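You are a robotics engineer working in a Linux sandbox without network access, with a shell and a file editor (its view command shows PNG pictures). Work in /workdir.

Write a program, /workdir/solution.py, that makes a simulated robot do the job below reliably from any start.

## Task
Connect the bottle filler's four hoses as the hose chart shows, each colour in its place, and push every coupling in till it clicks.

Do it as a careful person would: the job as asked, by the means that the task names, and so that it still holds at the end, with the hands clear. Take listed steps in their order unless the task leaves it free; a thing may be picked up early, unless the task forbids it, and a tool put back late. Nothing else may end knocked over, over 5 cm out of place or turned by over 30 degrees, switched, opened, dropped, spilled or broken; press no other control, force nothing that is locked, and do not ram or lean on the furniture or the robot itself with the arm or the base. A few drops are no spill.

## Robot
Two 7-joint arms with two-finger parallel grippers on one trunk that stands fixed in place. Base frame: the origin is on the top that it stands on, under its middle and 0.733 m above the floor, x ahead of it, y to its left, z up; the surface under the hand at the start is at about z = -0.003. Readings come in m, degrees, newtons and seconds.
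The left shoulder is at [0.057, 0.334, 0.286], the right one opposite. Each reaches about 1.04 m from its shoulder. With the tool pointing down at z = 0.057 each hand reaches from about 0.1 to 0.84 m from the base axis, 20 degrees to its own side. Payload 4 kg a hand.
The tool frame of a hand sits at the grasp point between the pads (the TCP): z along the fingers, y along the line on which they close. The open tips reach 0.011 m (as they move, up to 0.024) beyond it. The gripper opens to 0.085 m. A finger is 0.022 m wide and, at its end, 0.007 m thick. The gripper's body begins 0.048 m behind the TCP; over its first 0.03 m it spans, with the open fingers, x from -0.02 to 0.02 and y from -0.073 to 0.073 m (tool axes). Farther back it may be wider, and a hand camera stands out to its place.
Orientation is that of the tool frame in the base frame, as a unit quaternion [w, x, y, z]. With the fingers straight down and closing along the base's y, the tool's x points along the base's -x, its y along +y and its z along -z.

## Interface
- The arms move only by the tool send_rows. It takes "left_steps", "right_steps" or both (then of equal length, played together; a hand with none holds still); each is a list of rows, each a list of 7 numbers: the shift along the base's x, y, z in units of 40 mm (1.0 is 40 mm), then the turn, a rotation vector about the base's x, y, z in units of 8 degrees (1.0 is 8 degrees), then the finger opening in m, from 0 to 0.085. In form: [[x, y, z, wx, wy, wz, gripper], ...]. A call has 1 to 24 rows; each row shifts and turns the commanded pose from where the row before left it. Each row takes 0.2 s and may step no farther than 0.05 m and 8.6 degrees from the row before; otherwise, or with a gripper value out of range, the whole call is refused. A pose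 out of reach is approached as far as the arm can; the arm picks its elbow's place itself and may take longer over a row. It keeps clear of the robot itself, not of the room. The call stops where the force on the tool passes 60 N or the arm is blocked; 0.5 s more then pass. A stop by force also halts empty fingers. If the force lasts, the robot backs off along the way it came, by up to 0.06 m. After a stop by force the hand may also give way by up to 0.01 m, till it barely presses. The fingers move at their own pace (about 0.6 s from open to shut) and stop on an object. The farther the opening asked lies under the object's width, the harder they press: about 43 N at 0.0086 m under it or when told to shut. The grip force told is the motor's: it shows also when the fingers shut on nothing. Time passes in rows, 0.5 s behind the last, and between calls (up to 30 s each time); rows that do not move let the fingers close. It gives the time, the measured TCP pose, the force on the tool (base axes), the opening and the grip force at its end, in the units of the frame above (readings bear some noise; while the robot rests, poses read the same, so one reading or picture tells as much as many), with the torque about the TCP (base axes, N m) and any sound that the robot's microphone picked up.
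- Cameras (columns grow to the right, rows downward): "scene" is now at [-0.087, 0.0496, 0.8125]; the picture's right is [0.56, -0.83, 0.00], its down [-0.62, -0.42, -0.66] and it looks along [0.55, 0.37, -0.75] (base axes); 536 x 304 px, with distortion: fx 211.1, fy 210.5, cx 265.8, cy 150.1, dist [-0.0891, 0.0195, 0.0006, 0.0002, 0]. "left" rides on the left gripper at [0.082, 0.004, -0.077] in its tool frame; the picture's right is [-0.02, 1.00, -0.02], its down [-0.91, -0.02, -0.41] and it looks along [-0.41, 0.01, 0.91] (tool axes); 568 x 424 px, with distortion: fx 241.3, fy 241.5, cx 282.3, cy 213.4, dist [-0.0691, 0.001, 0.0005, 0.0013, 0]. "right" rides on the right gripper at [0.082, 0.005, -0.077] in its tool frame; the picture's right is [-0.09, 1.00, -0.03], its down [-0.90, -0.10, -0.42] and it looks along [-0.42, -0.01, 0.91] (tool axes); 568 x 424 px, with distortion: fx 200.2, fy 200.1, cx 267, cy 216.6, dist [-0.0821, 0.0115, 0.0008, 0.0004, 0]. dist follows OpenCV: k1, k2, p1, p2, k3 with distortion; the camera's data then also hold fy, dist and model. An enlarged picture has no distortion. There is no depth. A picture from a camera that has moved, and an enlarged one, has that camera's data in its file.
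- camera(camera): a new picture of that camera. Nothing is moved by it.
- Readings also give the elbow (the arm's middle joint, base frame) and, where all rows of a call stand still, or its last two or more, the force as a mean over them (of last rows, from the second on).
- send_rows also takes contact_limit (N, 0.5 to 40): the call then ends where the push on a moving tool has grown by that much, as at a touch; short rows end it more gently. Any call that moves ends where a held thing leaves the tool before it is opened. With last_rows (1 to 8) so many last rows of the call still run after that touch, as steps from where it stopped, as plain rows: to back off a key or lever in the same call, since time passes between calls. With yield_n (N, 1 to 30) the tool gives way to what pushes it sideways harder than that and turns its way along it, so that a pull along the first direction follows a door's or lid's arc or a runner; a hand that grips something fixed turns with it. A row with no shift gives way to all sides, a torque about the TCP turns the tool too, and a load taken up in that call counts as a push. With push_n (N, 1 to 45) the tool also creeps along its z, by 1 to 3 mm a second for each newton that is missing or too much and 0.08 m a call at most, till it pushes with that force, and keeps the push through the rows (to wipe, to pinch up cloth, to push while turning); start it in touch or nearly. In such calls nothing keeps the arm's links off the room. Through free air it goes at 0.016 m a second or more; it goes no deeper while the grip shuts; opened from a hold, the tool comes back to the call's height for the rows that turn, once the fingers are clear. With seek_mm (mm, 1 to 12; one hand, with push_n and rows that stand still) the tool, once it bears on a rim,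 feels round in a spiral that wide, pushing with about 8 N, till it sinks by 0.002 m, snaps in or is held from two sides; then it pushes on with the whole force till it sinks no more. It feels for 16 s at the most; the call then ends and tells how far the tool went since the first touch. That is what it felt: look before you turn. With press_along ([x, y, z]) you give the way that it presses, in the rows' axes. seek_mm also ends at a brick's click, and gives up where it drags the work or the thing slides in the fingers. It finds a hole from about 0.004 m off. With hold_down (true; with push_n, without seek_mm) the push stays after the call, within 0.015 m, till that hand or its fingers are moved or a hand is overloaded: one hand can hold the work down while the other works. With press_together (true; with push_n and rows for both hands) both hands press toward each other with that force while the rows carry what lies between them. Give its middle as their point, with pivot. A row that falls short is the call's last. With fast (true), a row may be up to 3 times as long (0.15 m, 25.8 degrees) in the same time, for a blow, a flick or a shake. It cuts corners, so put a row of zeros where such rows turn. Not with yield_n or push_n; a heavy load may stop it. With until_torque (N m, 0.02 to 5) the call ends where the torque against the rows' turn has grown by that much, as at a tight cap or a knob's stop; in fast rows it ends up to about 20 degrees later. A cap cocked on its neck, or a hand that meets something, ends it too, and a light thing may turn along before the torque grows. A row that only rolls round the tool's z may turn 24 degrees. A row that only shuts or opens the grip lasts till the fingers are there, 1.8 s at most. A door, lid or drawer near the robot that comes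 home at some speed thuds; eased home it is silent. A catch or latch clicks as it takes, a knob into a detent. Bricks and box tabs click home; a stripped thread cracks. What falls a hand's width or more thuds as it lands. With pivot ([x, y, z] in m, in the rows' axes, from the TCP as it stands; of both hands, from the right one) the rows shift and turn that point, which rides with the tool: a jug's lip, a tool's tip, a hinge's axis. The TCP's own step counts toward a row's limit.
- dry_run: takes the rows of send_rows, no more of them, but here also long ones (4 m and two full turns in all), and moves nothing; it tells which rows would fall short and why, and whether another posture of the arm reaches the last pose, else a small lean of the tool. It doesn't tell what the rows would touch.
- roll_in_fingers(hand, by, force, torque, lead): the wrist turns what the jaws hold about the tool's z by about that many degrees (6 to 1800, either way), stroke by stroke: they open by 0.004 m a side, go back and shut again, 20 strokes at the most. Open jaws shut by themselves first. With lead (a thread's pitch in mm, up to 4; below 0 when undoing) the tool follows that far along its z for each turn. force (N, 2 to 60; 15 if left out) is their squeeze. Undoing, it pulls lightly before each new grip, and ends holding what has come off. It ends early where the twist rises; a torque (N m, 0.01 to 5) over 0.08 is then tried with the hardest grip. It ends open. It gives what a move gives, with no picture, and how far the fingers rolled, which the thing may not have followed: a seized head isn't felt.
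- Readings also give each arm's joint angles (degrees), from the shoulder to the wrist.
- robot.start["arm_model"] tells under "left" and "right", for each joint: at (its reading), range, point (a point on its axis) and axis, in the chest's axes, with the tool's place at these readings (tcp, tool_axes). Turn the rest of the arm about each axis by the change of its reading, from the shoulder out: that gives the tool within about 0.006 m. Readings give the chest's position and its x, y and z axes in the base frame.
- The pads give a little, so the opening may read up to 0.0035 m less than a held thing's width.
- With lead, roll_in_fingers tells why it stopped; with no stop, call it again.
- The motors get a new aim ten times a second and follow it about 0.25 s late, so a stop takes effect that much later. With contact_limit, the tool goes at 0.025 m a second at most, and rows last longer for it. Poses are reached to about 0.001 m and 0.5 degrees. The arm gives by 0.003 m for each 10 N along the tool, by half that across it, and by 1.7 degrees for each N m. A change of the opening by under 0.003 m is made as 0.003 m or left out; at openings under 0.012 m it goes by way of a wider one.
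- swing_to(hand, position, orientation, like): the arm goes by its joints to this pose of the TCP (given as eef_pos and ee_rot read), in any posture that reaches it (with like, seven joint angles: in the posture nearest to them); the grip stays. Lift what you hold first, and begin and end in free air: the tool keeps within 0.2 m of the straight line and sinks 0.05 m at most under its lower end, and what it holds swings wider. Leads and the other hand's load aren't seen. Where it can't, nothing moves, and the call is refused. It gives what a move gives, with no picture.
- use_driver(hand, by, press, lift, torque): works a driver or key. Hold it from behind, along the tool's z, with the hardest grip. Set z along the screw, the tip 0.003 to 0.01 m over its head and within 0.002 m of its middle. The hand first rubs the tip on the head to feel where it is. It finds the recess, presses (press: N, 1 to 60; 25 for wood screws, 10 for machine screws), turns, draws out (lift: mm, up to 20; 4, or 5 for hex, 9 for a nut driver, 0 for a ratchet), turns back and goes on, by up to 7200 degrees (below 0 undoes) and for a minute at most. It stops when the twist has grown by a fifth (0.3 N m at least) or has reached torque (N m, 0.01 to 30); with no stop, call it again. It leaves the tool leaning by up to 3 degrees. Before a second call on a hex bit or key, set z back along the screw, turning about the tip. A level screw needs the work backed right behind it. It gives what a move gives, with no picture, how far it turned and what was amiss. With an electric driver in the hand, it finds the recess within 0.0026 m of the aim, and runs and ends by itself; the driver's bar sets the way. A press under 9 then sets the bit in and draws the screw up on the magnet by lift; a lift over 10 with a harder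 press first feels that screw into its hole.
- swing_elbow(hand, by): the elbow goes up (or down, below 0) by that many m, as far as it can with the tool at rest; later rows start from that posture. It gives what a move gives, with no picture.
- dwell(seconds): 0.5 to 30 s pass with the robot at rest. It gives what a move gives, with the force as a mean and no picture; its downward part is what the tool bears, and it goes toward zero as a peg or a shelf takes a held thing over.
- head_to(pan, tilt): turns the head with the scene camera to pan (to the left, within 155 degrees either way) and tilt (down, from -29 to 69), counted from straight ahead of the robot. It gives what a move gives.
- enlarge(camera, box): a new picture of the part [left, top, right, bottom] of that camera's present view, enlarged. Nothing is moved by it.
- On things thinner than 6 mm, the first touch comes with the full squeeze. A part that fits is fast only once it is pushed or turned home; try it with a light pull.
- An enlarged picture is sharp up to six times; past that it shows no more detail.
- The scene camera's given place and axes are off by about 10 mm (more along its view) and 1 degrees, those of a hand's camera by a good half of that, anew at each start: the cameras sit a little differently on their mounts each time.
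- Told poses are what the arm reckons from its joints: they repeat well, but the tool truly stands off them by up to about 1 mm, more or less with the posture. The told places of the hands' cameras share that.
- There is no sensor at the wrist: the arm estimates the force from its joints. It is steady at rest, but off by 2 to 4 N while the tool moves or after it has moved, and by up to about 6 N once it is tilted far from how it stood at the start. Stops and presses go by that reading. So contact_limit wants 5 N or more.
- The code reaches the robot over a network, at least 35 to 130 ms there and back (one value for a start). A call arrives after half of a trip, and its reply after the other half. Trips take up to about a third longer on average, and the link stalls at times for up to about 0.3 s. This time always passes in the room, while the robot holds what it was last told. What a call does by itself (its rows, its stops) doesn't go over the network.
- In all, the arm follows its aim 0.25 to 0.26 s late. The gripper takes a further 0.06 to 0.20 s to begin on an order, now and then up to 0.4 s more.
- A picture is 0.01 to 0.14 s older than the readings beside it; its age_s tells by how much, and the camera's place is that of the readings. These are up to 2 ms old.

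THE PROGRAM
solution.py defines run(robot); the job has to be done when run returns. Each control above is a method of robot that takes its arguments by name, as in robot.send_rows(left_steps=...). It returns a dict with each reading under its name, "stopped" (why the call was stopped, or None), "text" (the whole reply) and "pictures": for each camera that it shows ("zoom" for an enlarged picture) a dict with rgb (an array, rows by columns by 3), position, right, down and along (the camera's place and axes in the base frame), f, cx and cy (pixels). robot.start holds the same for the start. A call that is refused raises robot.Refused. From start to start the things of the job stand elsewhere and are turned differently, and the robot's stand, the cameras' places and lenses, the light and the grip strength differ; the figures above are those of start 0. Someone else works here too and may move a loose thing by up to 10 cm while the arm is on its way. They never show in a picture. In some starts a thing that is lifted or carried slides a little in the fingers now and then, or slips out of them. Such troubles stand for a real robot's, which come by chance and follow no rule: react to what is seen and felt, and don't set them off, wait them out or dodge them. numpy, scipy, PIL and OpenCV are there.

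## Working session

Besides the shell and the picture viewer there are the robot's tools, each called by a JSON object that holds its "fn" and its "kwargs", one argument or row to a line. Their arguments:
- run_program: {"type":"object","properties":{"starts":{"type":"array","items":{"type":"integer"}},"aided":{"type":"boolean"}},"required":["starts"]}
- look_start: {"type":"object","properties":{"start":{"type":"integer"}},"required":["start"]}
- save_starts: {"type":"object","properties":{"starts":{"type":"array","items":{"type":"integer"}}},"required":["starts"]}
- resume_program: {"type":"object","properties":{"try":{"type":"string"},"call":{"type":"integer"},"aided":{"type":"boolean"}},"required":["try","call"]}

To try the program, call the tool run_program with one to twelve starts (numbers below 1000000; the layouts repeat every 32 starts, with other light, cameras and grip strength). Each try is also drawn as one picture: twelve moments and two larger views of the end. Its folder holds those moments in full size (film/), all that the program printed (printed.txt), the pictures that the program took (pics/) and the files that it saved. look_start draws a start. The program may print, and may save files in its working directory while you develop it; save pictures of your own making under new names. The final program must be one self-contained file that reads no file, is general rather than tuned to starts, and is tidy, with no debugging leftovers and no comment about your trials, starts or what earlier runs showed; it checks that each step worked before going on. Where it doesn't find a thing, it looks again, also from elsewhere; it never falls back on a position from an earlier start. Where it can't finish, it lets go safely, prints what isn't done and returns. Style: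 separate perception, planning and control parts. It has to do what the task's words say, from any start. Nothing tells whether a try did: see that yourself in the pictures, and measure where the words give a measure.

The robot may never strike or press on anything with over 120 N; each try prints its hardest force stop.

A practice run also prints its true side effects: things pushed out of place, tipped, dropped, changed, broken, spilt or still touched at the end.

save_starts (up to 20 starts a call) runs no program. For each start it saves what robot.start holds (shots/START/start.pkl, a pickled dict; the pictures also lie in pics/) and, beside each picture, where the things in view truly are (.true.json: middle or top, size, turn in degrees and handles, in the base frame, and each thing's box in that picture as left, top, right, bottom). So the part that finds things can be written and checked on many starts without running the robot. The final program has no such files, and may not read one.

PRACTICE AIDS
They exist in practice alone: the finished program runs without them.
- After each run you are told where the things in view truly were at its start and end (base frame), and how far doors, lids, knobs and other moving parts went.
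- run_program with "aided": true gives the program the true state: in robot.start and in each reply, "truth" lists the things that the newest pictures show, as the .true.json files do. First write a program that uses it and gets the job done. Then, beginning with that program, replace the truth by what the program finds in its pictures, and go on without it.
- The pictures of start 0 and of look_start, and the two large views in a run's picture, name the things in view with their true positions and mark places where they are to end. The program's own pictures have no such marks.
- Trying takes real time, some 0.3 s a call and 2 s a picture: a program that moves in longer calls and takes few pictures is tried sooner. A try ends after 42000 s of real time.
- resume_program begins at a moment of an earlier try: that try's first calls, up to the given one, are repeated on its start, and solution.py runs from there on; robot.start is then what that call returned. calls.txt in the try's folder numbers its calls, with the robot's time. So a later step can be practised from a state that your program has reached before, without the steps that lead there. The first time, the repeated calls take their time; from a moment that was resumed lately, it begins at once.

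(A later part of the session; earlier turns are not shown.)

```bash
cd /workdir && cat src/e_1space.py src/d_kinematics.py src/h_1setup.py
```

```text
# ======================================================================================
# Planning: room for the hand
# ======================================================================================

def tip_reach(opening):
    """How far the finger tips stand beyond the TCP."""
    return 0.024 - 0.013 * (opening / 0.085) ** 2.5


def finger_boxes(opening):
    """Both fingers as stacks of boxes (low corner, high corner) in the tool frame."""
    tip, inner = tip_reach(max(opening, 0.0)), opening / 2
    knuckle = 0.064 + 0.2 * inner
    # From the tip backward: the end of each step, its half width and its outer face.
    steps = [(0.012, 0.011, inner + 0.008), (0.026, 0.011, inner + 0.013),
             (0.040, 0.012, inner + 0.019), (0.056, 0.019, inner + 0.036),
             (0.072, 0.020, (inner + 0.040 + knuckle) / 2), (0.105, 0.022, knuckle)]
    boxes, start = [], 0.0
    for end, half, outer in steps:
        boxes += [[[-half, inner, tip - end], [half, outer, tip - start]],
                  [[-half, -outer, tip - end], [half, -inner, tip - start]]]
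        start = end
    return np.array(boxes)


PALM_BOXES = np.array([[[-0.02, -0.04, -0.085], [0.02, 0.04, -0.048]],
                       [[-0.062, -0.046, -0.20], [0.08, 0.046, -0.08]],
                       [[0.07, -0.02, -0.11], [0.107, 0.026, -0.068]]])


def distance_to_boxes(points, boxes):
    """Each point's distance to the nearest of the boxes; negative inside."""
    beyond = np.maximum(boxes[:, 0] - points[..., None, :], points[..., None, :] - boxes[:, 1])
    return (length(np.maximum(beyond, 0)) + np.minimum(beyond.max(-1), 0)).min(-1)


@lru_cache(maxsize=None)
def hand_points(opening):
    return np.concatenate([lattice(*box) for box in finger_boxes(opening)]
                          + [lattice(*box, 5) for box in PALM_BOXES])


class Space:
    """What the hand has to keep clear of: the filler, the neighbouring workplace and the hoses."""

    def __init__(self, row, survey, filled):
        self.row = row
        housings = row.housings()
        feet = housings.mean(1, keepdims=True) * [1, 0, 0] + [[-0.011, -0.022, 0], [0.011, 0, 0.003]]
        superstructure = [[-0.06, 0.012, 0], [0.55, 0.4, 0.19]]
        neighbours = [[0.59, -0.3, 0], [1.0, 0.4, 0.13]]
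        plugs = [place + [[-0.009, -0.036, -0.009], [0.009, 0, 0.009]]
                 for place in row.frame.inward(row.sockets)[sorted(filled)]]
        self.fixtures = np.array([*housings, *feet, superstructure, neighbours, *plugs])

        points, radii, owners = [], [], []
        for colour in COLOURS:
            points += list(survey.points[colour])
            radii += list(survey.radii[colour])
            for coupling in survey.couplings:
                if coupling.colour == colour:
                    points += [coupling.at + row.scale * place * coupling.ahead
                               for place in (-0.008, 0.0, 0.008, 0.018, 0.025)]
                    radii += [row.scale * BARREL_RADIUS] * 3 + [0.004] * 2
            owners += [colour] * (len(points) - len(owners))
        self.points, self.radii = np.reshape(points, (-1, 3)), np.array(radii)
        self.owners = np.array(owners, dtype=str)
        self.places = row.frame.inward(self.points)
        self.lying = self.places[:, 2] < 0.02

    def clearance(self, poses, opening):
        """The least distance between the hand and anything fixed."""
        points = np.array([pose.outward(hand_points(opening)) for pose in poses])
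        return distance_to_boxes(self.row.frame.inward(points), self.fixtures).min()

    def intrusion(self, poses, opening, among, extra_boxes=()):
        """How deep the hand goes into hoses that lie on the bench, and into raised ones."""
        boxes = np.array([*finger_boxes(opening), *PALM_BOXES, *extra_boxes])
        local = np.array([pose.inward(self.points[among]) for pose in poses])
        depth = self.radii[among] + 0.001 - distance_to_boxes(local, boxes).min(0)
        return depth[self.lying[among]].max(initial=0), depth[~self.lying[among]].max(initial=0)


def viewpoint(hand, row, standpoint, region):
    """The tool pose that shows the most of a region from near a standpoint in the row's frame."""
    wanted = row.frame.outward(standpoint)
    homeward = unit((hand.kinematics.shoulder - wanted) * [1, 1, 0])
    poses, costs = [], []
    for heading, tilt, roll, retreat in itertools.product(
            (70, 90, 110), range(-25, 67, 7), range(-30, 21, 10), (-0.05, 0.0, 0.05, 0.1, 0.16)):
        axes = row.frame.axes @ tool_axes(direction(heading), tilt, roll)
        pose = Pose(wanted + retreat * homeward - axes @ hand.mount.at, axes)
        local = pose.carry(hand.mount).inward(region)
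        slopes = local[:, :2] / np.maximum(local[:, 2:], 0.01)
        above_fingers = [hand.field[1, 0], 0.22]
        shown = ((slopes > hand.field[0]) & (slopes < above_fingers)).all(1).mean()
        poses.append(pose)
        costs.append(3 * abs(retreat) - shown + 0.05 * np.ptp(slopes, axis=0).prod())
    cramped = np.maximum(18 - hand.kinematics.room(poses, least_bend=1), 0)
    return poses[np.argmin(np.array(costs) + 0.05 * cramped)]


# ======================================================================================
# Planning: the arms' reach
# ======================================================================================

class Kinematics:
    """Closed-form reach of one arm, taken as shoulder, elbow and wrist ball joints."""

    # The postures that are tried: the elbow's swivel, and the wrist bent the usual way (1) or over (-1).
    SWIVELS, BENDS = np.array(list(itertools.product(np.arange(-20.0, 90.0, 7.0), (1, -1)))).T
    STRAIGHTEST_ELBOW = 15.0
    LOWEST_ELBOW = 0.22

    def __init__(self, side, start):
        model = start["arm_model"][side]
        points = np.array(model["point"])
        self.sign = 1.0 if side == "left" else -1.0
        self.shoulder = np.array([*points[0, :2], points[1, 2]]) + start["chest position"]
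        self.upper = length(points[3] - points[1])
        self.fore = length(points[5] - points[3])
        self.hand = length(np.array(model["tcp"]) - points[5])
        self.limits = np.array(model["range"])
        self.limits[3, 0] = self.STRAIGHTEST_ELBOW
        if side == "right":
            self.limits[4, 1] = 120.0
        easy_swivel = 10.0 if side == "left" else 45.0
        self.unease = 0.05 * np.abs(self.SWIVELS - easy_swivel) + 17 * (self.BENDS < 0)

    def solve(self, poses):
        """Joint angles [pose, posture, joint] and the room left to their limits [pose, posture]."""
        axes = np.array([pose.axes for pose in poses])
        reach = np.array([pose.at for pose in poses]) - self.hand * axes[:, :, 2] - self.shoulder
        wanted = length(reach)[:, None, None]
        span = np.clip(wanted, 0.12, self.upper + self.fore - 1e-4)
        line = unit(reach)[:, None]
        above = unit(UP - line * line[..., 2:])
        swivel = np.radians(self.SWIVELS)[None, :, None]
        along = (self.upper ** 2 - self.fore ** 2 + span ** 2) / (2 * span)
        elbow = along * line + np.sqrt(self.upper ** 2 - along ** 2) * (
            np.cos(swivel) * above + np.sin(swivel) * self.sign * np.cross(above, line))

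        frame = np.broadcast_to(np.eye(3), elbow.shape + (3,))
        angles = []
        for link, bend in ((elbow, 1), (span * line - elbow, 1),
                           (axes[:, None, :, 2] + 0 * elbow, self.sign * self.BENDS)):
            local = np.einsum("psij,psi->psj", frame, unit(link))
            pair = np.stack([np.arctan2(bend * local[..., 1], bend * local[..., 0]),
                             bend * np.arccos(np.clip(local[..., 2], -1, 1))], -1)
            frame = frame @ Rotation.from_euler("ZY", pair.reshape(-1, 2)).as_matrix().reshape(frame.shape)
            angles += [self.sign * pair[..., 0], pair[..., 1]]
        local = np.einsum("psij,pi->psj", frame, -axes[:, :, 0])
        angles.append(self.sign * np.arctan2(local[..., 1], local[..., 0]))
        joints = np.degrees(np.stack(angles, -1)) * [-1, 1, 1, 1, 1, 1, 1]

        room = np.minimum(joints - self.limits[:, 0], self.limits[:, 1] - joints).min(-1)
        room -= 1000 * np.maximum(wanted - span, 0)[..., 0]
        return joints, np.minimum(room, 300 * (elbow[..., 2] + self.shoulder[2] - self.LOWEST_ELBOW))

    def room(self, poses, least_bend=-1):
        """For each pose by itself, the most room to the joints' limits that a posture leaves."""
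        return self.solve(poses)[1][:, self.BENDS >= least_bend].max(1)

    def posture(self, poses):
        """The best posture at the first pose for going on through the others.

        Gives the joint angles and the least room, in degrees, to a joint's limit on the way.
        """
        joints, room = self.solve(poses)
        near = np.abs(self.SWIVELS[:, None] - self.SWIVELS) < 15
        best = room[-1]
        for step in range(len(poses) - 2, -1, -1):
            jump = np.abs(joints[step][:, None] - joints[step + 1][None]).max(-1)
            best = np.minimum(room[step], np.where(near & (jump < 60), best, -90).max(1))
        pick = np.argmax(np.minimum(best, 25) - self.unease)
        return joints[0, pick], best[pick]


# ======================================================================================
# The job: getting to know the filler
# ======================================================================================

class CannotFinish(Exception):
    """Raised where the job cannot go on."""


# Widely turned looks at the sockets: the place along the row that is looked at, the camera's
# standpoint in the row's frame, and the tool's heading, tilt and roll.
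SOCKET_LOOKS = ((0.25, (0.25, -0.25, 0.28), 85, 25, -10), (0.06, (0.17, -0.20, 0.24), 120, 30, 0),
                (0.08, (0.00, -0.18, 0.25), 90, 15, -20), (0.14, (0.02, -0.20, 0.24), 50, 35, 0),
                (0.38, (0.27, -0.20, 0.23), 45, 35, 0), (0.43, (0.36, -0.19, 0.22), 80, 25, -30),
                (0.30, (0.28, -0.22, 0.21), 90, 40, -10), (0.20, (0.28, -0.20, 0.24), 130, 25, -10))
CHART_STANDPOINTS = ((0.24, -0.22, 0.28), (0.15, -0.15, 0.30), (0.30, -0.28, 0.25))


def park(hand, side_place):
    """Takes a hand up and back, out of the other one's way."""
    for x, z in ((0.30, 0.50), (0.32, 0.46), (0.36, 0.42)):
        pose = Pose(np.array([x, side_place, z]), hand.pose.axes)
        if hand.can_follow([pose]) and hand.follow([pose]):
            return


def search_row(hand):
    """Looks across the bench from one place after another until the sockets show."""
    near = hand.pose.at[1] + 0.05
    for x, y in ((0.55, 0.0), (0.5, -0.1), (0.5, 0.08), (0.42, -0.03), (0.6, -0.2)):
        if hand.travel(Pose(np.array([x, near + y, 0.31]), tool_axes(direction(90), 25))):
            region = lattice([0.15, near + y + 0.08, 0.03], [1.0, near + y + 0.45, 0.08], 3)
            row = find_row(hand.look(region, 600))
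            if row:
                return row
    raise CannotFinish("the filler's sockets were not found")


def measure_row(hand, row):
    """Measures every socket from several sides, which also calibrates the hand's camera."""
    sightings = []
    for count, (place, standpoint, heading, tilt, roll) in enumerate(SOCKET_LOOKS * 2, 1):
        repeated = count > len(SOCKET_LOOKS)
        axes = row.frame.axes @ tool_axes(direction(heading), tilt, roll)
        eye = row.frame.outward(standpoint) + repeated * 0.03 * (row.along - row.inward)
        if not hand.travel(Pose(eye - axes @ hand.mount.at, axes)):
            continue
        half = 0.3 if count % len(SOCKET_LOOKS) == 1 else 0.14
        view = hand.look(row.frame.outward(lattice([place - half, -0.02, 0.02], [place + half, 0.02, 0.09])))
        for number, socket in enumerate(row.sockets):
            pixel = spot_socket(view, socket, row.along, 0.022)
            if pixel is not None:
                sightings.append((view.corrected(hand.camera_error.inverse()), number, pixel))
        if not sightings:
            continue
        row, hand.camera_error, miss = calibrate(row, sightings)
        times_seen = np.bincount([number for _, number, _ in sightings], minlength=len(row.sockets))
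        if count >= len(SOCKET_LOOKS) and times_seen.min() >= 2 and miss < 0.001:
            return row
    raise CannotFinish("the sockets could not be measured")


def study_chart(hand, row):
    patch = chart_patch(row)
    for standpoint in CHART_STANDPOINTS:
        if hand.travel(viewpoint(hand, row, standpoint, patch)):
            reading = read_chart(hand.look(patch), row)
            if reading:
                return reading
    raise CannotFinish("the hose chart could not be read")


def prepare(robot):
    """Gives the hand that is to work, the measured sockets and the colour due in each."""
    left, right = Hand(robot, "left"), Hand(robot, "right")
    park(left, left.pose.at[1] + 0.08)
    hand, row = right, search_row(right)
    if row.sockets[:, 1].mean() > 0.28:
        park(right, right.kinematics.shoulder[1])
        hand = left
    row = measure_row(hand, row)
    return hand, row, study_chart(hand, row)
```

```bash
cd /workdir && cat src/c_3hoses.py src/a_geometry.py
```

```text
# ======================================================================================
# Perception: hoses and their couplings
# ======================================================================================

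BARREL_RADIUS, BARREL_HALF = 0.0085, 0.013
NECK_RADIUS, NECK_END = 0.0055, 0.021
STEM_LENGTH = 0.016
HOSE_RADIUS, HOSE_SPAN = 0.003, 0.355
BENCH_DEPTH = 0.30
PUMP_COLOUR = "blue"


@dataclass(eq=False)
class Coupling:
    """A hose end: the middle of its barrel and the way that its stem points."""
    colour: str
    at: np.ndarray
    ahead: np.ndarray

    @property
    def frame(self):
        side = unit(np.cross(UP + [1e-6, 0, 0], self.ahead))
        return Pose(self.at, np.column_stack([self.ahead, side, np.cross(self.ahead, side)]))

    def placed(self, pose):
        """This coupling, given in the frame of a pose, in that pose's parent frame."""
        return Coupling(self.colour, pose.outward(self.at), pose.axes @ self.ahead)


def lathe(profile):
    """Points on circles round the x axis, from (place, radius) pairs."""
    angles = np.linspace(0, 2 * np.pi, 32, endpoint=False)
    return np.array([[place, radius * np.cos(angle), radius * np.sin(angle)]
                     for place, radius in profile for angle in angles])


BARREL = lathe([(side * (BARREL_HALF - bevel), BARREL_RADIUS - 0.001 + bevel)
                for side in (-1, 1) for bevel in (0.0, 0.001)])
NECK = lathe([(-BARREL_HALF, NECK_RADIUS + 0.0012), (-NECK_END - 0.002, NECK_RADIUS + 0.0012)])


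class Sight:
    """What one view tells of one colour; in front of solids of the same colour it tells nothing."""

    def __init__(self, view, masks, colour, alike=()):
        self.view = view
        own = masks[colour]
        doubtful = np.any([mask for other, mask in masks.items() if other != colour], 0) | (view.clear == 0)
        merged = own & view.silhouette(alike)
        own, doubtful = own & ~merged, doubtful | merged
        own = cv2.morphologyEx(cv2.medianBlur(own.astype(np.uint8), 3), cv2.MORPH_CLOSE, np.ones((3, 3)))
        inside, outside = (cv2.distanceTransform(part, cv2.DIST_L2, 5) for part in (own, 1 - own))
        self.inset = cv2.GaussianBlur(np.where(own, inside - 0.5, 0.5 - np.minimum(outside, 200)), (0, 0), 0.7)
        self.doubtful = cv2.dilate(doubtful.astype(np.uint8), np.ones((5, 5)))

    def depth_inside(self, points):
        """How far inside the colour's outline the points are seen, in metres."""
        return self.view.sample(self.inset, points) * self.view.depth(points) / self.view.focal

    def judges(self, points):
        return self.view.shows(points) & (self.view.sample(self.doubtful, points) < 0.5)

    def middle_rays(self):
        ridge = (self.inset > 0.8) & (self.inset > cv2.dilate(self.inset, np.ones((3, 3))) - 0.35)
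        return self.view.rays(np.argwhere(ridge)[:, ::-1])

    def outline(self, coupling, scale):
        """Points of the barrel, in its own frame, on the part of its outline that can be judged."""
        frame = coupling.frame
        pixels = self.view.project(frame.outward(scale * BARREL)).astype(np.float32)
        hull = cv2.convexHull(pixels, returnPoints=False).ravel()
        hull = np.append(hull, hull[0])
        way = np.concatenate([[0], np.cumsum(length(np.diff(pixels[hull], axis=0)))])
        stops = np.linspace(0, way[-1], 48, endpoint=False)
        points = np.column_stack([np.interp(stops, way, column) for column in scale * BARREL[hull].T])
        neck = cv2.convexHull(self.view.project(frame.outward(scale * NECK)).astype(np.float32))
        free = [cv2.pointPolygonTest(neck, pixel.tolist(), False) < 0
                for pixel in self.view.project(frame.outward(points))]
        return points[np.array(free) & self.judges(frame.outward(points))]


def fit_coupling(guess, sights, scale, leeway=(0.01, 0.01, 0.01, 20.0, 20.0)):
    """Lays a coupling's outline onto the pictures; gives it and the share of outline that fits.

    Leeway tells how far the guess may be off: along, beside and above it, in pitch and in heading.
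    """
    start, units = guess.frame, np.array([0.001, 0.001, 0.001, 3.0, 3.0])
    values, misses = np.zeros(5), np.zeros(0)

    def frame_of(values):
        change = values * units
        return start.carry(Pose(change[:3], Rotation.from_rotvec([0, *change[3:]], degrees=True).as_matrix()))

    def residuals(values):
        frame = frame_of(values)
        return np.concatenate([sight.depth_inside(frame.outward(outline)) / 0.001
                               for sight, outline in zip(sights, outlines)] + [values * units / leeway])

    found = guess
    for softness in (2.0, 0.7, 0.5):
        outlines = [sight.outline(found, scale) for sight in sights]
        values, misses = fit(residuals, values, 0.15, softness, "cauchy")
        found = Coupling(guess.colour, frame_of(values).at, frame_of(values).axes[:, 0])
    return found, np.sum(np.abs(misses[:-5]) < 1.0) / max(len(misses) - 5, 20)


def nose_rise(coupling, above, sight, scale):
    """How far along `above` a barrel's upper front edge is seen from where it should be, or None."""
    rises = np.arange(-0.01, 0.01, 0.0002)
    edge = coupling.at + scale * (BARREL_HALF * coupling.ahead + (BARREL_RADIUS - 0.0004) * above)
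    inside = sight.depth_inside(edge + rises[:, None] * above)
    borders = np.flatnonzero((inside[:-12] > 0) & (inside[1:-11] <= 0) & (inside[12:] < -0.001))
    return rises[borders[-1]] if len(borders) else None


def trace_hose(sights, row):
    """Points along the middle of a hose, and its radius there, where the views agree."""
    heights = row.frame.at[2] + np.arange(-0.09, 0.15, 0.0012)
    points, radii = [], []
    for sight in sights:
        rays, eye = sight.middle_rays(), sight.view.camera.at
        rays = rays[::max(2, len(rays) // 800), None]
        tries = eye + rays * ((heights - eye[2]) / np.minimum(rays[..., 2], -0.1))[..., None]
        others = [other for other in sights if other is not sight]
        inside = np.array([other.depth_inside(tries) for other in others])
        shown = np.array([other.view.shows(tries) for other in others])
        agrees = shown & (inside > 0.0005)
        denies = np.array([other.judges(tries) for other in others]) & (inside < -0.0015)
        along, into, up = np.moveaxis(row.frame.inward(tries), -1, 0)
        possible = (along > -0.25) & (along < 0.65) & ((up > -0.002) | (into < 0.03 - BENCH_DEPTH) | (along < -0.1))
        score = np.where(possible, (inside * agrees).sum(0) - denies.sum(0), -1.0)
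        best = np.arange(len(tries)), score.argmax(1)
        good = score[best] > 0
        radius = np.minimum(np.where(agrees, inside, 1.0).min(0)[best], sight.depth_inside(tries[best]))
        points.append(tries[best][good])
        radii.append(radius[good])
    points, radii = np.concatenate(points), np.concatenate(radii)
    keep = strands(points, row)
    return points[keep], radii[keep]


def strands(points, row):
    """Marks the points that form long strands, or lie on the bench next to one."""
    tree = cKDTree(points)
    keep = np.zeros(len(points), bool)
    crowded = tree.query_ball_point(points, 0.005, return_length=True) >= 4
    if not crowded.any():
        return keep
    groups = np.zeros(len(points), int)
    groups[crowded] = fclusterdata(points[crowded], 0.012, "distance")
    for group in range(1, groups.max() + 1):
        keep[groups == group] = length(np.ptp(points[groups == group], axis=0)) > 0.065
    beside = cKDTree(points[keep]).query(points)[0] < 0.12
    return keep | (crowded & beside & (row.frame.inward(points)[:, 2] < 0.025))


def find_couplings(colour, points, radii, sights, row):
    """The couplings of one colour: thick places of its hose that have a barrel's outline."""
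    ways = np.array([direction(heading, pitch) for pitch in (0, -25, -50, -75, 25, 50)
                     for heading in range(0, 360, 10)])
    # From the hose over the barrel to past the stem: how far in or out of the colour each place lies.
    places = row.scale * np.array([-0.034, -0.026, -0.018, -0.006, 0.006, 0.02, 0.026])
    widths = row.scale * np.array([0.003, 0.003, 0.005, 0.007, 0.007, -0.003, -0.003])

    def likeliest(at, ways):
        spine = at + ways[:, None] * places[:, None]
        faults = sum((np.clip((widths - sight.depth_inside(spine)) * np.sign(widths), 0, 0.008)
                      * sight.judges(spine)).sum(1) for sight in sights)
        return Coupling(colour, at, ways[np.argmin(faults)])

    def fitted(guess):
        rough, _ = fit_coupling(guess, sights, row.scale)
        return fit_coupling(likeliest(rough.at, np.array([rough.ahead, -rough.ahead])), sights, row.scale)

    found, thick = [], radii > 0.6 * row.scale * BARREL_RADIUS
    for _ in range(5):
        if not thick.any():
            break
        distance = length(points - points[np.argmax(radii * thick)])
        at = points[thick & (distance < 0.015)].mean(0)
        thick &= distance > 0.025
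        coupling, match = fitted(likeliest(at, ways[:36]))
        if match < 0.85:
            coupling, match = max((coupling, match), fitted(likeliest(at, ways[36:])), key=lambda pair: pair[1])
        if match > 0.5 and all(length(coupling.at - other.at) > 0.014 for other, _ in found):
            found.append((settled(coupling, row), match))
    return [coupling for coupling, _ in sorted(found, key=lambda pair: -pair[1])[:2]]


def settled(coupling, row):
    """Limits a coupling's pitch to what its height over the bench allows."""
    _, into, up = row.frame.inward(coupling.at)
    spare = up - row.scale * BARREL_RADIUS
    if into < -BENCH_DEPTH + 0.02 or spare < -0.003:
        return coupling
    most = np.degrees(max(spare - 0.0005, 0) / BARREL_HALF)
    return replace(coupling, ahead=direction(heading_of(coupling.ahead),
                                             np.clip(pitch_of(coupling.ahead), -most, most)))


def seated(row, socket, colour, gap=0.0):
    """A coupling in line with a socket, its barrel that far from the face."""
    return Coupling(colour, row.sockets[socket] - (row.scale * BARREL_HALF + gap) * row.inward, row.inward)


class Survey:
    """All hoses as they lie now, from views of several standpoints."""

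    def __init__(self, views, palette, row):
        masks = [palette.masks(view) for view in views]
        pump = row.frame.outward(lattice(*row.housings()[PUMP] + [[-0.003], [0.003]]))
        self.views, self.row = views, row
        self.sights, self.points, self.radii, self.couplings = {}, {}, {}, []
        for colour in COLOURS:
            alike = [pump] if colour == PUMP_COLOUR else []
            self.sights[colour] = [Sight(view, mask, colour, alike) for view, mask in zip(views, masks)]
            points, radii = trace_hose(self.sights[colour], row)
            self.couplings += find_couplings(colour, points, radii, self.sights[colour], row)
            _, few = np.unique(np.rint(points / 0.003), axis=0, return_index=True)
            self.points[colour], self.radii[colour] = points[few], np.maximum(radii[few], HOSE_RADIUS)

    def is_empty(self, socket):
        return any(spot_socket(view, self.row.sockets[socket], self.row.along, 0.003) is not None
                   for view in self.views)

    def seat_gap(self, socket, colour):
        """How far the coupling in a socket stands off its face; None if none is made out there."""
        fits = [fit_coupling(seated(self.row, socket, colour, gap), self.sights[colour], self.row.scale,
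                             (0.01, 0.001, 0.0005, 2.0, 2.0)) for gap in (0.0, 0.009)]
        coupling, match = max(fits, key=lambda pair: pair[1])
        return (seated(self.row, socket, colour).at - coupling.at) @ self.row.inward if match > 0.6 else None


"""Connects the bottle filler's four hoses as the hose chart shows.

The file has five parts: geometry, perception (pictures to places), planning (places to
poses), control (poses to robot calls) and the job itself, which ties them together.
"""
import itertools
from collections import Counter
from dataclasses import dataclass, replace
from functools import lru_cache

import cv2
import numpy as np
from scipy import ndimage
from scipy.cluster.hierarchy import fclusterdata
from scipy.optimize import least_squares
from scipy.spatial import cKDTree
from scipy.spatial.transform import Rotation

# ======================================================================================
# Geometry
# ======================================================================================

UP = np.array([0.0, 0.0, 1.0])


def unit(vector):
    vector = np.asarray(vector, float)
    return vector / np.maximum(np.linalg.norm(vector, axis=-1, keepdims=True), 1e-12)


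def length(vector):
    return np.linalg.norm(vector, axis=-1)


def wrap(degrees):
    return (degrees + 180.0) % 360.0 - 180.0


def turn(axis, degrees):
    return Rotation.from_rotvec(unit(axis) * np.radians(degrees)).as_matrix()


def turn_between(first, second):
    """The rotation vector, in degrees, that takes one set of axes to another."""
    return Rotation.from_matrix(second @ first.T).as_rotvec(degrees=True)


def heading_of(way):
    return float(np.degrees(np.arctan2(way[1], way[0])))


def pitch_of(way):
    return float(np.degrees(np.arcsin(np.clip(way[2], -1, 1))))


def direction(heading, pitch=0.0):
    heading, pitch = np.radians([heading, pitch])
    return np.array([np.cos(heading) * np.cos(pitch), np.sin(heading) * np.cos(pitch), np.sin(pitch)])


def tool_axes(ahead, tilt, roll=0.0):
    """Axes of a tool whose fingers straddle the direction `ahead`, with its camera behind.

    At no tilt the fingers point down across that direction; tilt swings them forward
    along it, and roll turns the whole hand about it.
    """
    above = turn(ahead, roll) @ unit(UP - ahead * ahead[2])
    sin, cos = np.sin(np.radians(tilt)), np.cos(np.radians(tilt))
    x, z = -ahead * cos - above * sin, ahead * sin - above * cos
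    return np.column_stack([x, np.cross(z, x), z])


def lattice(low, high, count=2):
    """Points spread evenly through a box; with a count of two, its corners."""
    return np.array(list(itertools.product(*np.linspace(low, high, count).T)))


def fit(residuals, guess, step, scale, loss="soft_l1"):
    """Robust least squares with slopes taken over a fixed step; gives values and residuals."""
    def slopes(values):
        return np.column_stack([(residuals(values + nudge) - residuals(values - nudge)) / (2 * step)
                                for nudge in np.eye(len(values)) * step])

    result = least_squares(residuals, guess, slopes, loss=loss, f_scale=scale, max_nfev=40,
                           ftol=1e-5, xtol=1e-5)
    return result.x, result.fun


@dataclass
class Pose:
    """A frame: its origin and its axes (as columns) in the parent frame."""
    at: np.ndarray
    axes: np.ndarray

    def outward(self, points):
        return np.asarray(points) @ self.axes.T + self.at

    def inward(self, points):
        return (np.asarray(points) - self.at) @ self.axes

    def carry(self, child):
        return Pose(self.outward(child.at), self.axes @ child.axes)

    def inverse(self):
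        return Pose(-self.at @ self.axes, self.axes.T)

    def shifted(self, by):
        return Pose(self.at + by, self.axes)

    def toward(self, other, share):
        spin = Rotation.from_rotvec(turn_between(self.axes, other.axes) * share, degrees=True)
        return Pose(self.at + (other.at - self.at) * share, spin.as_matrix() @ self.axes)
```

```bash
cd /workdir && cat dev/hooks.py dev/plans.py dev/multi.py dev/sum.sh dev/resume.py dev/ed.py dev/clicks.py; ls tmp/*.py; cat tmp/x.py
```

```text
import pickle, sys, time, traceback
np.set_printoptions(precision=4,suppress=True,linewidth=200)
D={'surveys':[],'close':[],'states':[]}; G={}
def plain(x):
    if isinstance(x,View): return dict(rgb=cv2.imencode('.jpg',x.rgb[...,::-1],[cv2.IMWRITE_JPEG_QUALITY,95,cv2.IMWRITE_JPEG_SAMPLING_FACTOR,cv2.IMWRITE_JPEG_SAMPLING_FACTOR_444])[1],jpg=1,clear=cv2.imencode('.png',x.clear)[1],at=x.camera.at,axes=x.camera.axes,f=x.focal,c=x.centre)
    if isinstance(x,Coupling): return dict(colour=x.colour,at=x.at,ahead=x.ahead)
    if isinstance(x,Pose): return dict(pose=1,at=x.at,axes=x.axes)
    if isinstance(x,list): return [plain(y) for y in x]
    if isinstance(x,dict): return {k:plain(v) for k,v in x.items()}
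    return x
def dump(name,d): pickle.dump(plain(d),open(name,'wb'))
def after(owner,name,before=False):
    def deco(f):
        old=getattr(owner,name) if owner else globals()[name]
        def new(*a,**k):
            if before: f(*a,**k); return old(*a,**k)
            r=old(*a,**k); f(r,*a,**k); return r
        if owner: setattr(owner,name,new)
        else: globals()[name]=new
    return deco
def mm(x): return np.round(np.array(x)*1000,1)
def uvz(p): return np.rint(G['row'].frame.inward(p)*1000).astype(int)
def mv(m):
    p=G['row'].frame.inward(m.coupling.at)*100
    return f"{m.kind} {m.coupling.colour}({p[0]:.0f},{p[1]:.0f},{p[2]:.0f})>{m.socket} c{m.cost:.1f} g{m.grip.cost:.1f} t{m.grip.tilt} r{m.grip.roll}/{m.roll}"
def true_near(p):
    T=[np.array(t['centre']) for t in G.get('truth',[]) if 'coupling' in t['name']]
    return min(T,key=lambda c:length(c-p)) if T else None
@after(Hand,'_note')
def _(r,h,reply):
    if 'truth' in reply: G['truth']=reply['truth']
    if reply['stopped']: print('   STOP',reply['stopped'][:150],uvz(h.pose.at) if 'row' in G else h.pose.at,h.force)
    if reply.get('heard'): print('   heard',reply['heard'],reply['time'])
@after(Hand,'travel')
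def _(r,h,pose,*a,**k):
    if not r or length(h.pose.at-pose.at)>0.004: print('   TRAVEL',r,pose.at,h.pose.at,h.joints,h.reading['stopped'])
@after(Hand,'swing')
def _(r,h,pose,j):
    if not r or np.abs(h.joints-j).max()>30: print('   SWING',r,j.round(),h.joints.round())
@after(Hand,'can_follow')
def _(r,h,poses):
    if not r and 'row' in G: print('   CANNOT',h.joints.round(),h.robot.dry_run(**{f"{h.side}_steps": h._rows(poses, 4.0, 180.0)})['text'][:400].replace('\n',' '))
@after(Hand,'look')
def _(v,h,*a,**k): G['view']=v
@after(Hand,'touch')
def _(r,h,p):
    if r>0.001: print('   touch short',mm(r))
@after(Hand,'set_fingers')
def _(r,h,o):
    if o==0: print('   shut',mm(h.width),'of',mm(2*BARREL_RADIUS*G['row'].scale),h.force.round())
def pushed(tag):
    def f(r,h,way,force):
        t=true_near(h.pose.at); row=G['row']; s=row.sockets[G['move'].socket]
        print('  ',tag,force,'tcp',mm((h.pose.at-s)@row.frame.axes),'F',(h.force@row.frame.axes).round(),'true',None if t is None else mm((t-s)@row.frame.axes),'w',mm(h.width),'M',(np.array(h.reading[h.side+'_moment'])@row.frame.axes).round(2),'tilt %.1f yaw %.1f'%(np.degrees(np.arcsin(h.pose.axes[:,2]@row.inward)),np.degrees(np.arcsin(h.pose.axes[:,1]@row.inward))))
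    return f
after(Hand,'push')(pushed('push')); after(Hand,'seek')(pushed('seek'))
@after(None,'fit_coupling')
def _(r,*a,**k): G['fit']=r
@after(Fitter,'confirm')
def _(r,F,c):
    f,m=G['fit']; t=true_near(f.at)
    D['close'].append(plain(dict(view=G['view'],guess=c,found=f,match=m,true=t,tool=F.hand.pose,width=F.hand.width,step=len(D['surveys'])-1)))
    print('   close',len(D['close'])-1,'m%.2f'%m,'d',mm(c.frame.inward(f.at)),'dp %.0f dh %.0f'%(pitch_of(f.ahead)-pitch_of(c.ahead),wrap(heading_of(f.ahead)-heading_of(c.ahead))),'' if t is None else f"true-found {mm(f.frame.inward(t)-[0.002,0,0])}")
@after(None,'nose_rise')
def _(r,c,above,sight,scale):
    t=true_near(c.at); h=G['hand']
    D['close'].append(plain(dict(view=G['view'],guess=c,found=replace(c,at=c.at+above*(r or 0)),match=(r or 0)*1000,true=t,tool=h.pose,width=h.width,step=len(D['surveys'])-1)))
    print('   nose',len(D['close'])-1,None if r is None else mm(r),'w',mm(h.width),'' if t is None else f"true-guess {mm(c.frame.inward(t)-[0.002,0,0])}")
@after(Hand,'seek',True)
def _(h,way,force): pushed('pre')(0,h,way,0)
@after(Hand,'seek')
def _(r,h,*a):
    if 'seektext' not in G: G['seektext']=1; print('   TEXT',h.reading['text'][:900].replace('\n',' / '))
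@after(Fitter,'gap')
def _(r,*a): print('   gap',mm(r))
@after(Job,'survey')
def _(S,J,*a):
    if S:
        D['surveys'].append(plain(S.views)); D['states'].append(dict(filled=set(J.filled),clicked=set(J.clicked),time=J.hand.reading['time']))
        print(f"S{len(D['surveys'])-1} t{J.hand.reading['time']:.0f}",' '.join(f"{c.colour[0]}{tuple(int(x) for x in np.rint(uvz(c.at)/10))}h{heading_of(c.ahead@J.row.frame.axes):.0f}p{pitch_of(c.ahead):.0f}".replace(' ','') for c in S.couplings if all(length(c.at-seated(J.row,s,'').at)>0.02 for s in J.filled)),
              '| gaps',' '.join(f"{s}:{'-' if (g:=S.seat_gap(s,J.chart[s])) is None else mm(g)}{'E'*S.is_empty(s)}{'' if s in J.clicked else '?'}" for s in sorted(J.filled)))
@after(Planner,'moves')
def _(M,P): print('  plan',' | '.join(mv(m) for m in M[:4]))
@after(Job,'perform',True)
def _(J,m): G['move']=m; G['n']=len(J.setbacks)
@after(Job,'perform')
def _(r,J,m):
    print('  =>','FAIL' if len(J.setbacks)>G['n'] else 'ok',sorted(J.filled),sorted(J.clicked))
    G.setdefault('hist',[]).append(m.kind[:2]+m.coupling.colour[0]+(str(m.socket) if m.socket>=0 else '')+'!'*(len(J.setbacks)>G['n']))
@after(None,'prepare')
def _(r,robot):
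    h,row,chart=r; G['row']=row; G['hand']=h
    D.update(side=h.side,sockets=row.sockets,chart=chart,camera_error=h.camera_error,start={k:v for k,v in robot.start.items()}); print(h.side,''.join(c[0] for c in chart),'scale %.3f'%row.scale,row.frame.at,'yaw %.1f'%heading_of(row.along))
MOST_MOVES=20
real_run=run
def run(robot):
    out=sys.stdout; sys.stdout=open('log.txt','w',buffering=1)
    try: real_run(robot)
    except Exception: print(traceback.format_exc())
    print('HIST',' '.join(G.get('hist',[])))
    dump('data.pkl',D)
from ds import *
import time
# usage: plans.py run step...
st=pickle.load(open('/workdir/shots/0/start.pkl','rb'))
def planner(run,k):
    D=load('/workdir/runs/'+run); row=Row(D['sockets'])
    V=D['surveys'] if 'surveys' in D else [D['survey']]
    S=Survey(V[k],bench_palette(V[0],row),row); s=D['states'][k] if 'states' in D else dict(filled=set(),clicked=set())
    return Planner(Kinematics(D['side'],st),row,CHART,S,s['filled'],s['clicked'],[]),S,row
if __name__=='__main__':
  for run in sorted(glob.glob('/workdir/runs/'+sys.argv[1])):
    for k in map(int,sys.argv[2:]):
        try: P,S,row=planner(run.split('/')[-1],k)
        except KeyError: continue
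        t=time.time(); M=P.moves()
        print(run[-3:],k,'%.1fs'%(time.time()-t),' | '.join(mv(m,row)+('*' if P.kinematics.posture(m.poses)[0][5]*P.kinematics.sign<0 else '')+(str(np.rint(row.frame.inward(m.route[-1].at)[:2]*100).astype(int)) if m.kind=='shift' else '') for m in M[:5]))
from ds import *
# usage: multi.py run:step:view ...
ims=[];L=[]
for a in sys.argv[1:]:
    r,k,w=(a+':0').split(':')[:3]; k=int(k); r=r.replace('_','_start') if 'start' not in r else r
    D=load('/workdir/runs/'+r); row=Row(D['sockets'])
    if w=='p': im=plan_picture(Survey(D['surveys'][k],bench_palette(D['surveys'][0],row),row),row,660)
    else:
        im=bgr(D['surveys'][k][int(w)])[::-1,::-1]; s=min(600/im.shape[1],400/im.shape[0]); im=cv2.resize(im,None,fx=s,fy=s,interpolation=cv2.INTER_AREA)
    ims.append(im); L.append(a)
sheet(ims,'/workdir/tmp/b.png',min(3,len(ims)),1.0,L)
#!/bin/bash
# usage: sum.sh NNN
for d in $(ls -dv /workdir/runs/$1_*); do echo "== ${d##*/} $(grep -h '^HIST' $d/log.txt | cut -c6-) :: $(grep -h -e '^All four' -e '^Stopped' -e 'Error' $d/log.txt | cut -c1-${2:-8}| sed 's/All four/OK/')"; grep -h -e STOP -e TRAVEL -e SWING -e CANNOT $d/log.txt | grep -v -e 'sank and bears' -e 'snapped' | sed -e 's/; the commanded pose[^[]*/ /' -e 's/stopped in row//' -e 's/(right hand)//' | cut -c1-170 | head -${3:-5}; done

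def resumed(robot,run_dir):
    """hand,row,chart,palette for a resumed try"""
    sys.path.insert(0,'/workdir/dev'); import ds
    E=pickle.load(open(f'/workdir/runs/{run_dir}/data.pkl','rb'))
    n=int(run_dir.split('start')[1])
    st=E.get('start') or pickle.load(open(f'/workdir/shots/{n}/start.pkl','rb'))
    class R: pass
    r=R(); r.start=st; h=Hand(r,E['side']); h.robot=robot
    if 'camera_error' in E: h.camera_error=Pose(E['camera_error']['at'],E['camera_error']['axes'])
    row=Row(E['sockets']); G['row']=row; G['hand']=h
    h._note(robot.dwell(seconds=0.5))
    h.opening=0.0 if h.reading[h.side+'_grasp_force']>10 else min(h.width,0.085)
    D.update(side=h.side,sockets=row.sockets,chart=E['chart'],start=st,camera_error=h.camera_error)
    views=[View(v.rgb,v.clear,Pose(v.camera.at,v.camera.axes),v.focal,v.centre) for v in ds.rev(E['surveys'][0])]
    return h,row,E['chart'],bench_palette(views,row),E
def sub(p,*pairs):
    p='/workdir/'+p; s=open(p).read()
    for a,b in zip(pairs[::2],pairs[1::2]):
        assert s.count(a)==1,(p,a,s.count(a))
        s=s.replace(a,b)
    open(p,'w').write(s)
def between(p,a,b,new):
    """replace from the start of a up to (not including) b"""
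    p='/workdir/'+p; s=open(p).read()
    assert s.count(a)==1,(p,a,s.count(a))
    i=s.index(a); j=s.index(b,i+1) if b else len(s)
    open(p,'w').write(s[:i]+new+s[j:])
import re,glob,sys
for f in sorted(glob.glob(f'/workdir/runs/{sys.argv[1]}/log.txt')):
    out=[];cur=None;heard=False
    for l in open(f):
        m=re.match(r'  plan (plug|press) (\w)\w*\(.*?\)>(\d) \S+ \S+ t(\d+) r(\S+)',l)
        if m: cur=dict(n=m[1][:2]+m[2]+m[3],t=m[4],r=m[5].replace('.0',''),w='',F=0,c='',side=0); out.append(cur); continue
        if l.startswith('  plan'): cur=None
        if not cur: continue
        m=re.match(r'   shut (\S+) of (\S+)',l)
        if m: cur['w']+='C' if float(m[1])/float(m[2])>0.955 else 'f'
        if 'heard' in l: cur['c']='*'; cur['pre']=cur['F']; cur['next']=True
        m=re.match(r'   push (\d+) tcp \[(.*?)\] F \[(.*?)\]',l)
        if m:
            F=[float(x) for x in m[3].split()]
            if not cur['c']: cur['F']=max(cur['F'],-F[1]); cur['side']=(int(F[0]),int(F[2]))
    print(f.split('/')[-2][4:],' '.join(f"{c['n']}[{c['w']} r{c['r']} {c['F']:.0f}{c['c']}]" for c in out if c['F']))
tmp/cap.py
tmp/e.py
tmp/fitk.py
tmp/m.py
tmp/t.py
tmp/t2.py
tmp/v.py
tmp/x.py

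def run(robot):
    sys.stdout=open('log.txt','w',buffering=1)
    h,row,chart,pal,E=resumed(robot,'017_start0')
    sock=3; G['move']=Move('press',None,None,[],0,sock); W=row.inward
    show=lambda tag: pushed(tag)(0,h,0,0)
    def wiggle(force,axes_deg,y):
        rows=h._still(2)
        for ax,deg in axes_deg:
            r=[0,0,0,*(ax*deg/8).tolist(),0.0]; m=[-x for x in r]
            rows+=[r,r,m,m,m,m,r,r]
        o=dict(yield_n=y) if y else {}
        if axes_deg: o['pivot']=(row.sockets[sock]+0.004*W-h.pose.at).tolist()
        h._note(h._send(rows+h._still(3),push_n=force,press_along=W.tolist(),**o)); show(f'w{force}')
    def relax(): h._note(h._send(h._still(6),push_n=1,press_along=W.tolist())); show('relax')
    def goto(pose):
        for _ in range(3):
            h.follow([pose],step=0.005,swing=5,settle=2)
            if length(h.pose.at-pose.at)<0.0008: break
    def pull():
        for f in (15,25,35,45):
            h._note(h._send(h._still(2),push_n=f,press_along=(-W).tolist())); show(f'pull{f}')
            if (true_near(h.pose.at)-row.sockets[sock])@W<-0.014: break
    show('start'); relax()
    A=lambda gap: holding(seated(row,sock,'',gap).at,W,25,0,0.0208)
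    for name,ax,y in [('roll',[(W,3)],0),('none',[],0),('roll y',[(W,3)],3),('rock',[(UP,1.2),(row.along,1.2)],0),('none y',[],3),('none y8',[],8)]:
        print('CASE',name); goto(A(0.008)); show('at'); n=h.clicks
        try:
          for f in (14,17,20,23,26,29,32):
            wiggle(f,ax,y)
            if h.clicks>n: break
        except robot.Refused as e: print('REF',e)
        print('RESULT',name,f,h.clicks>n); relax()
        if h.clicks>n:
            for k in range(12):
                h.follow([h.pose.shifted(-0.003*W)],settle=1); show('pull')
                if (true_near(h.pose.at)-row.sockets[sock])@W<-0.014: break
```

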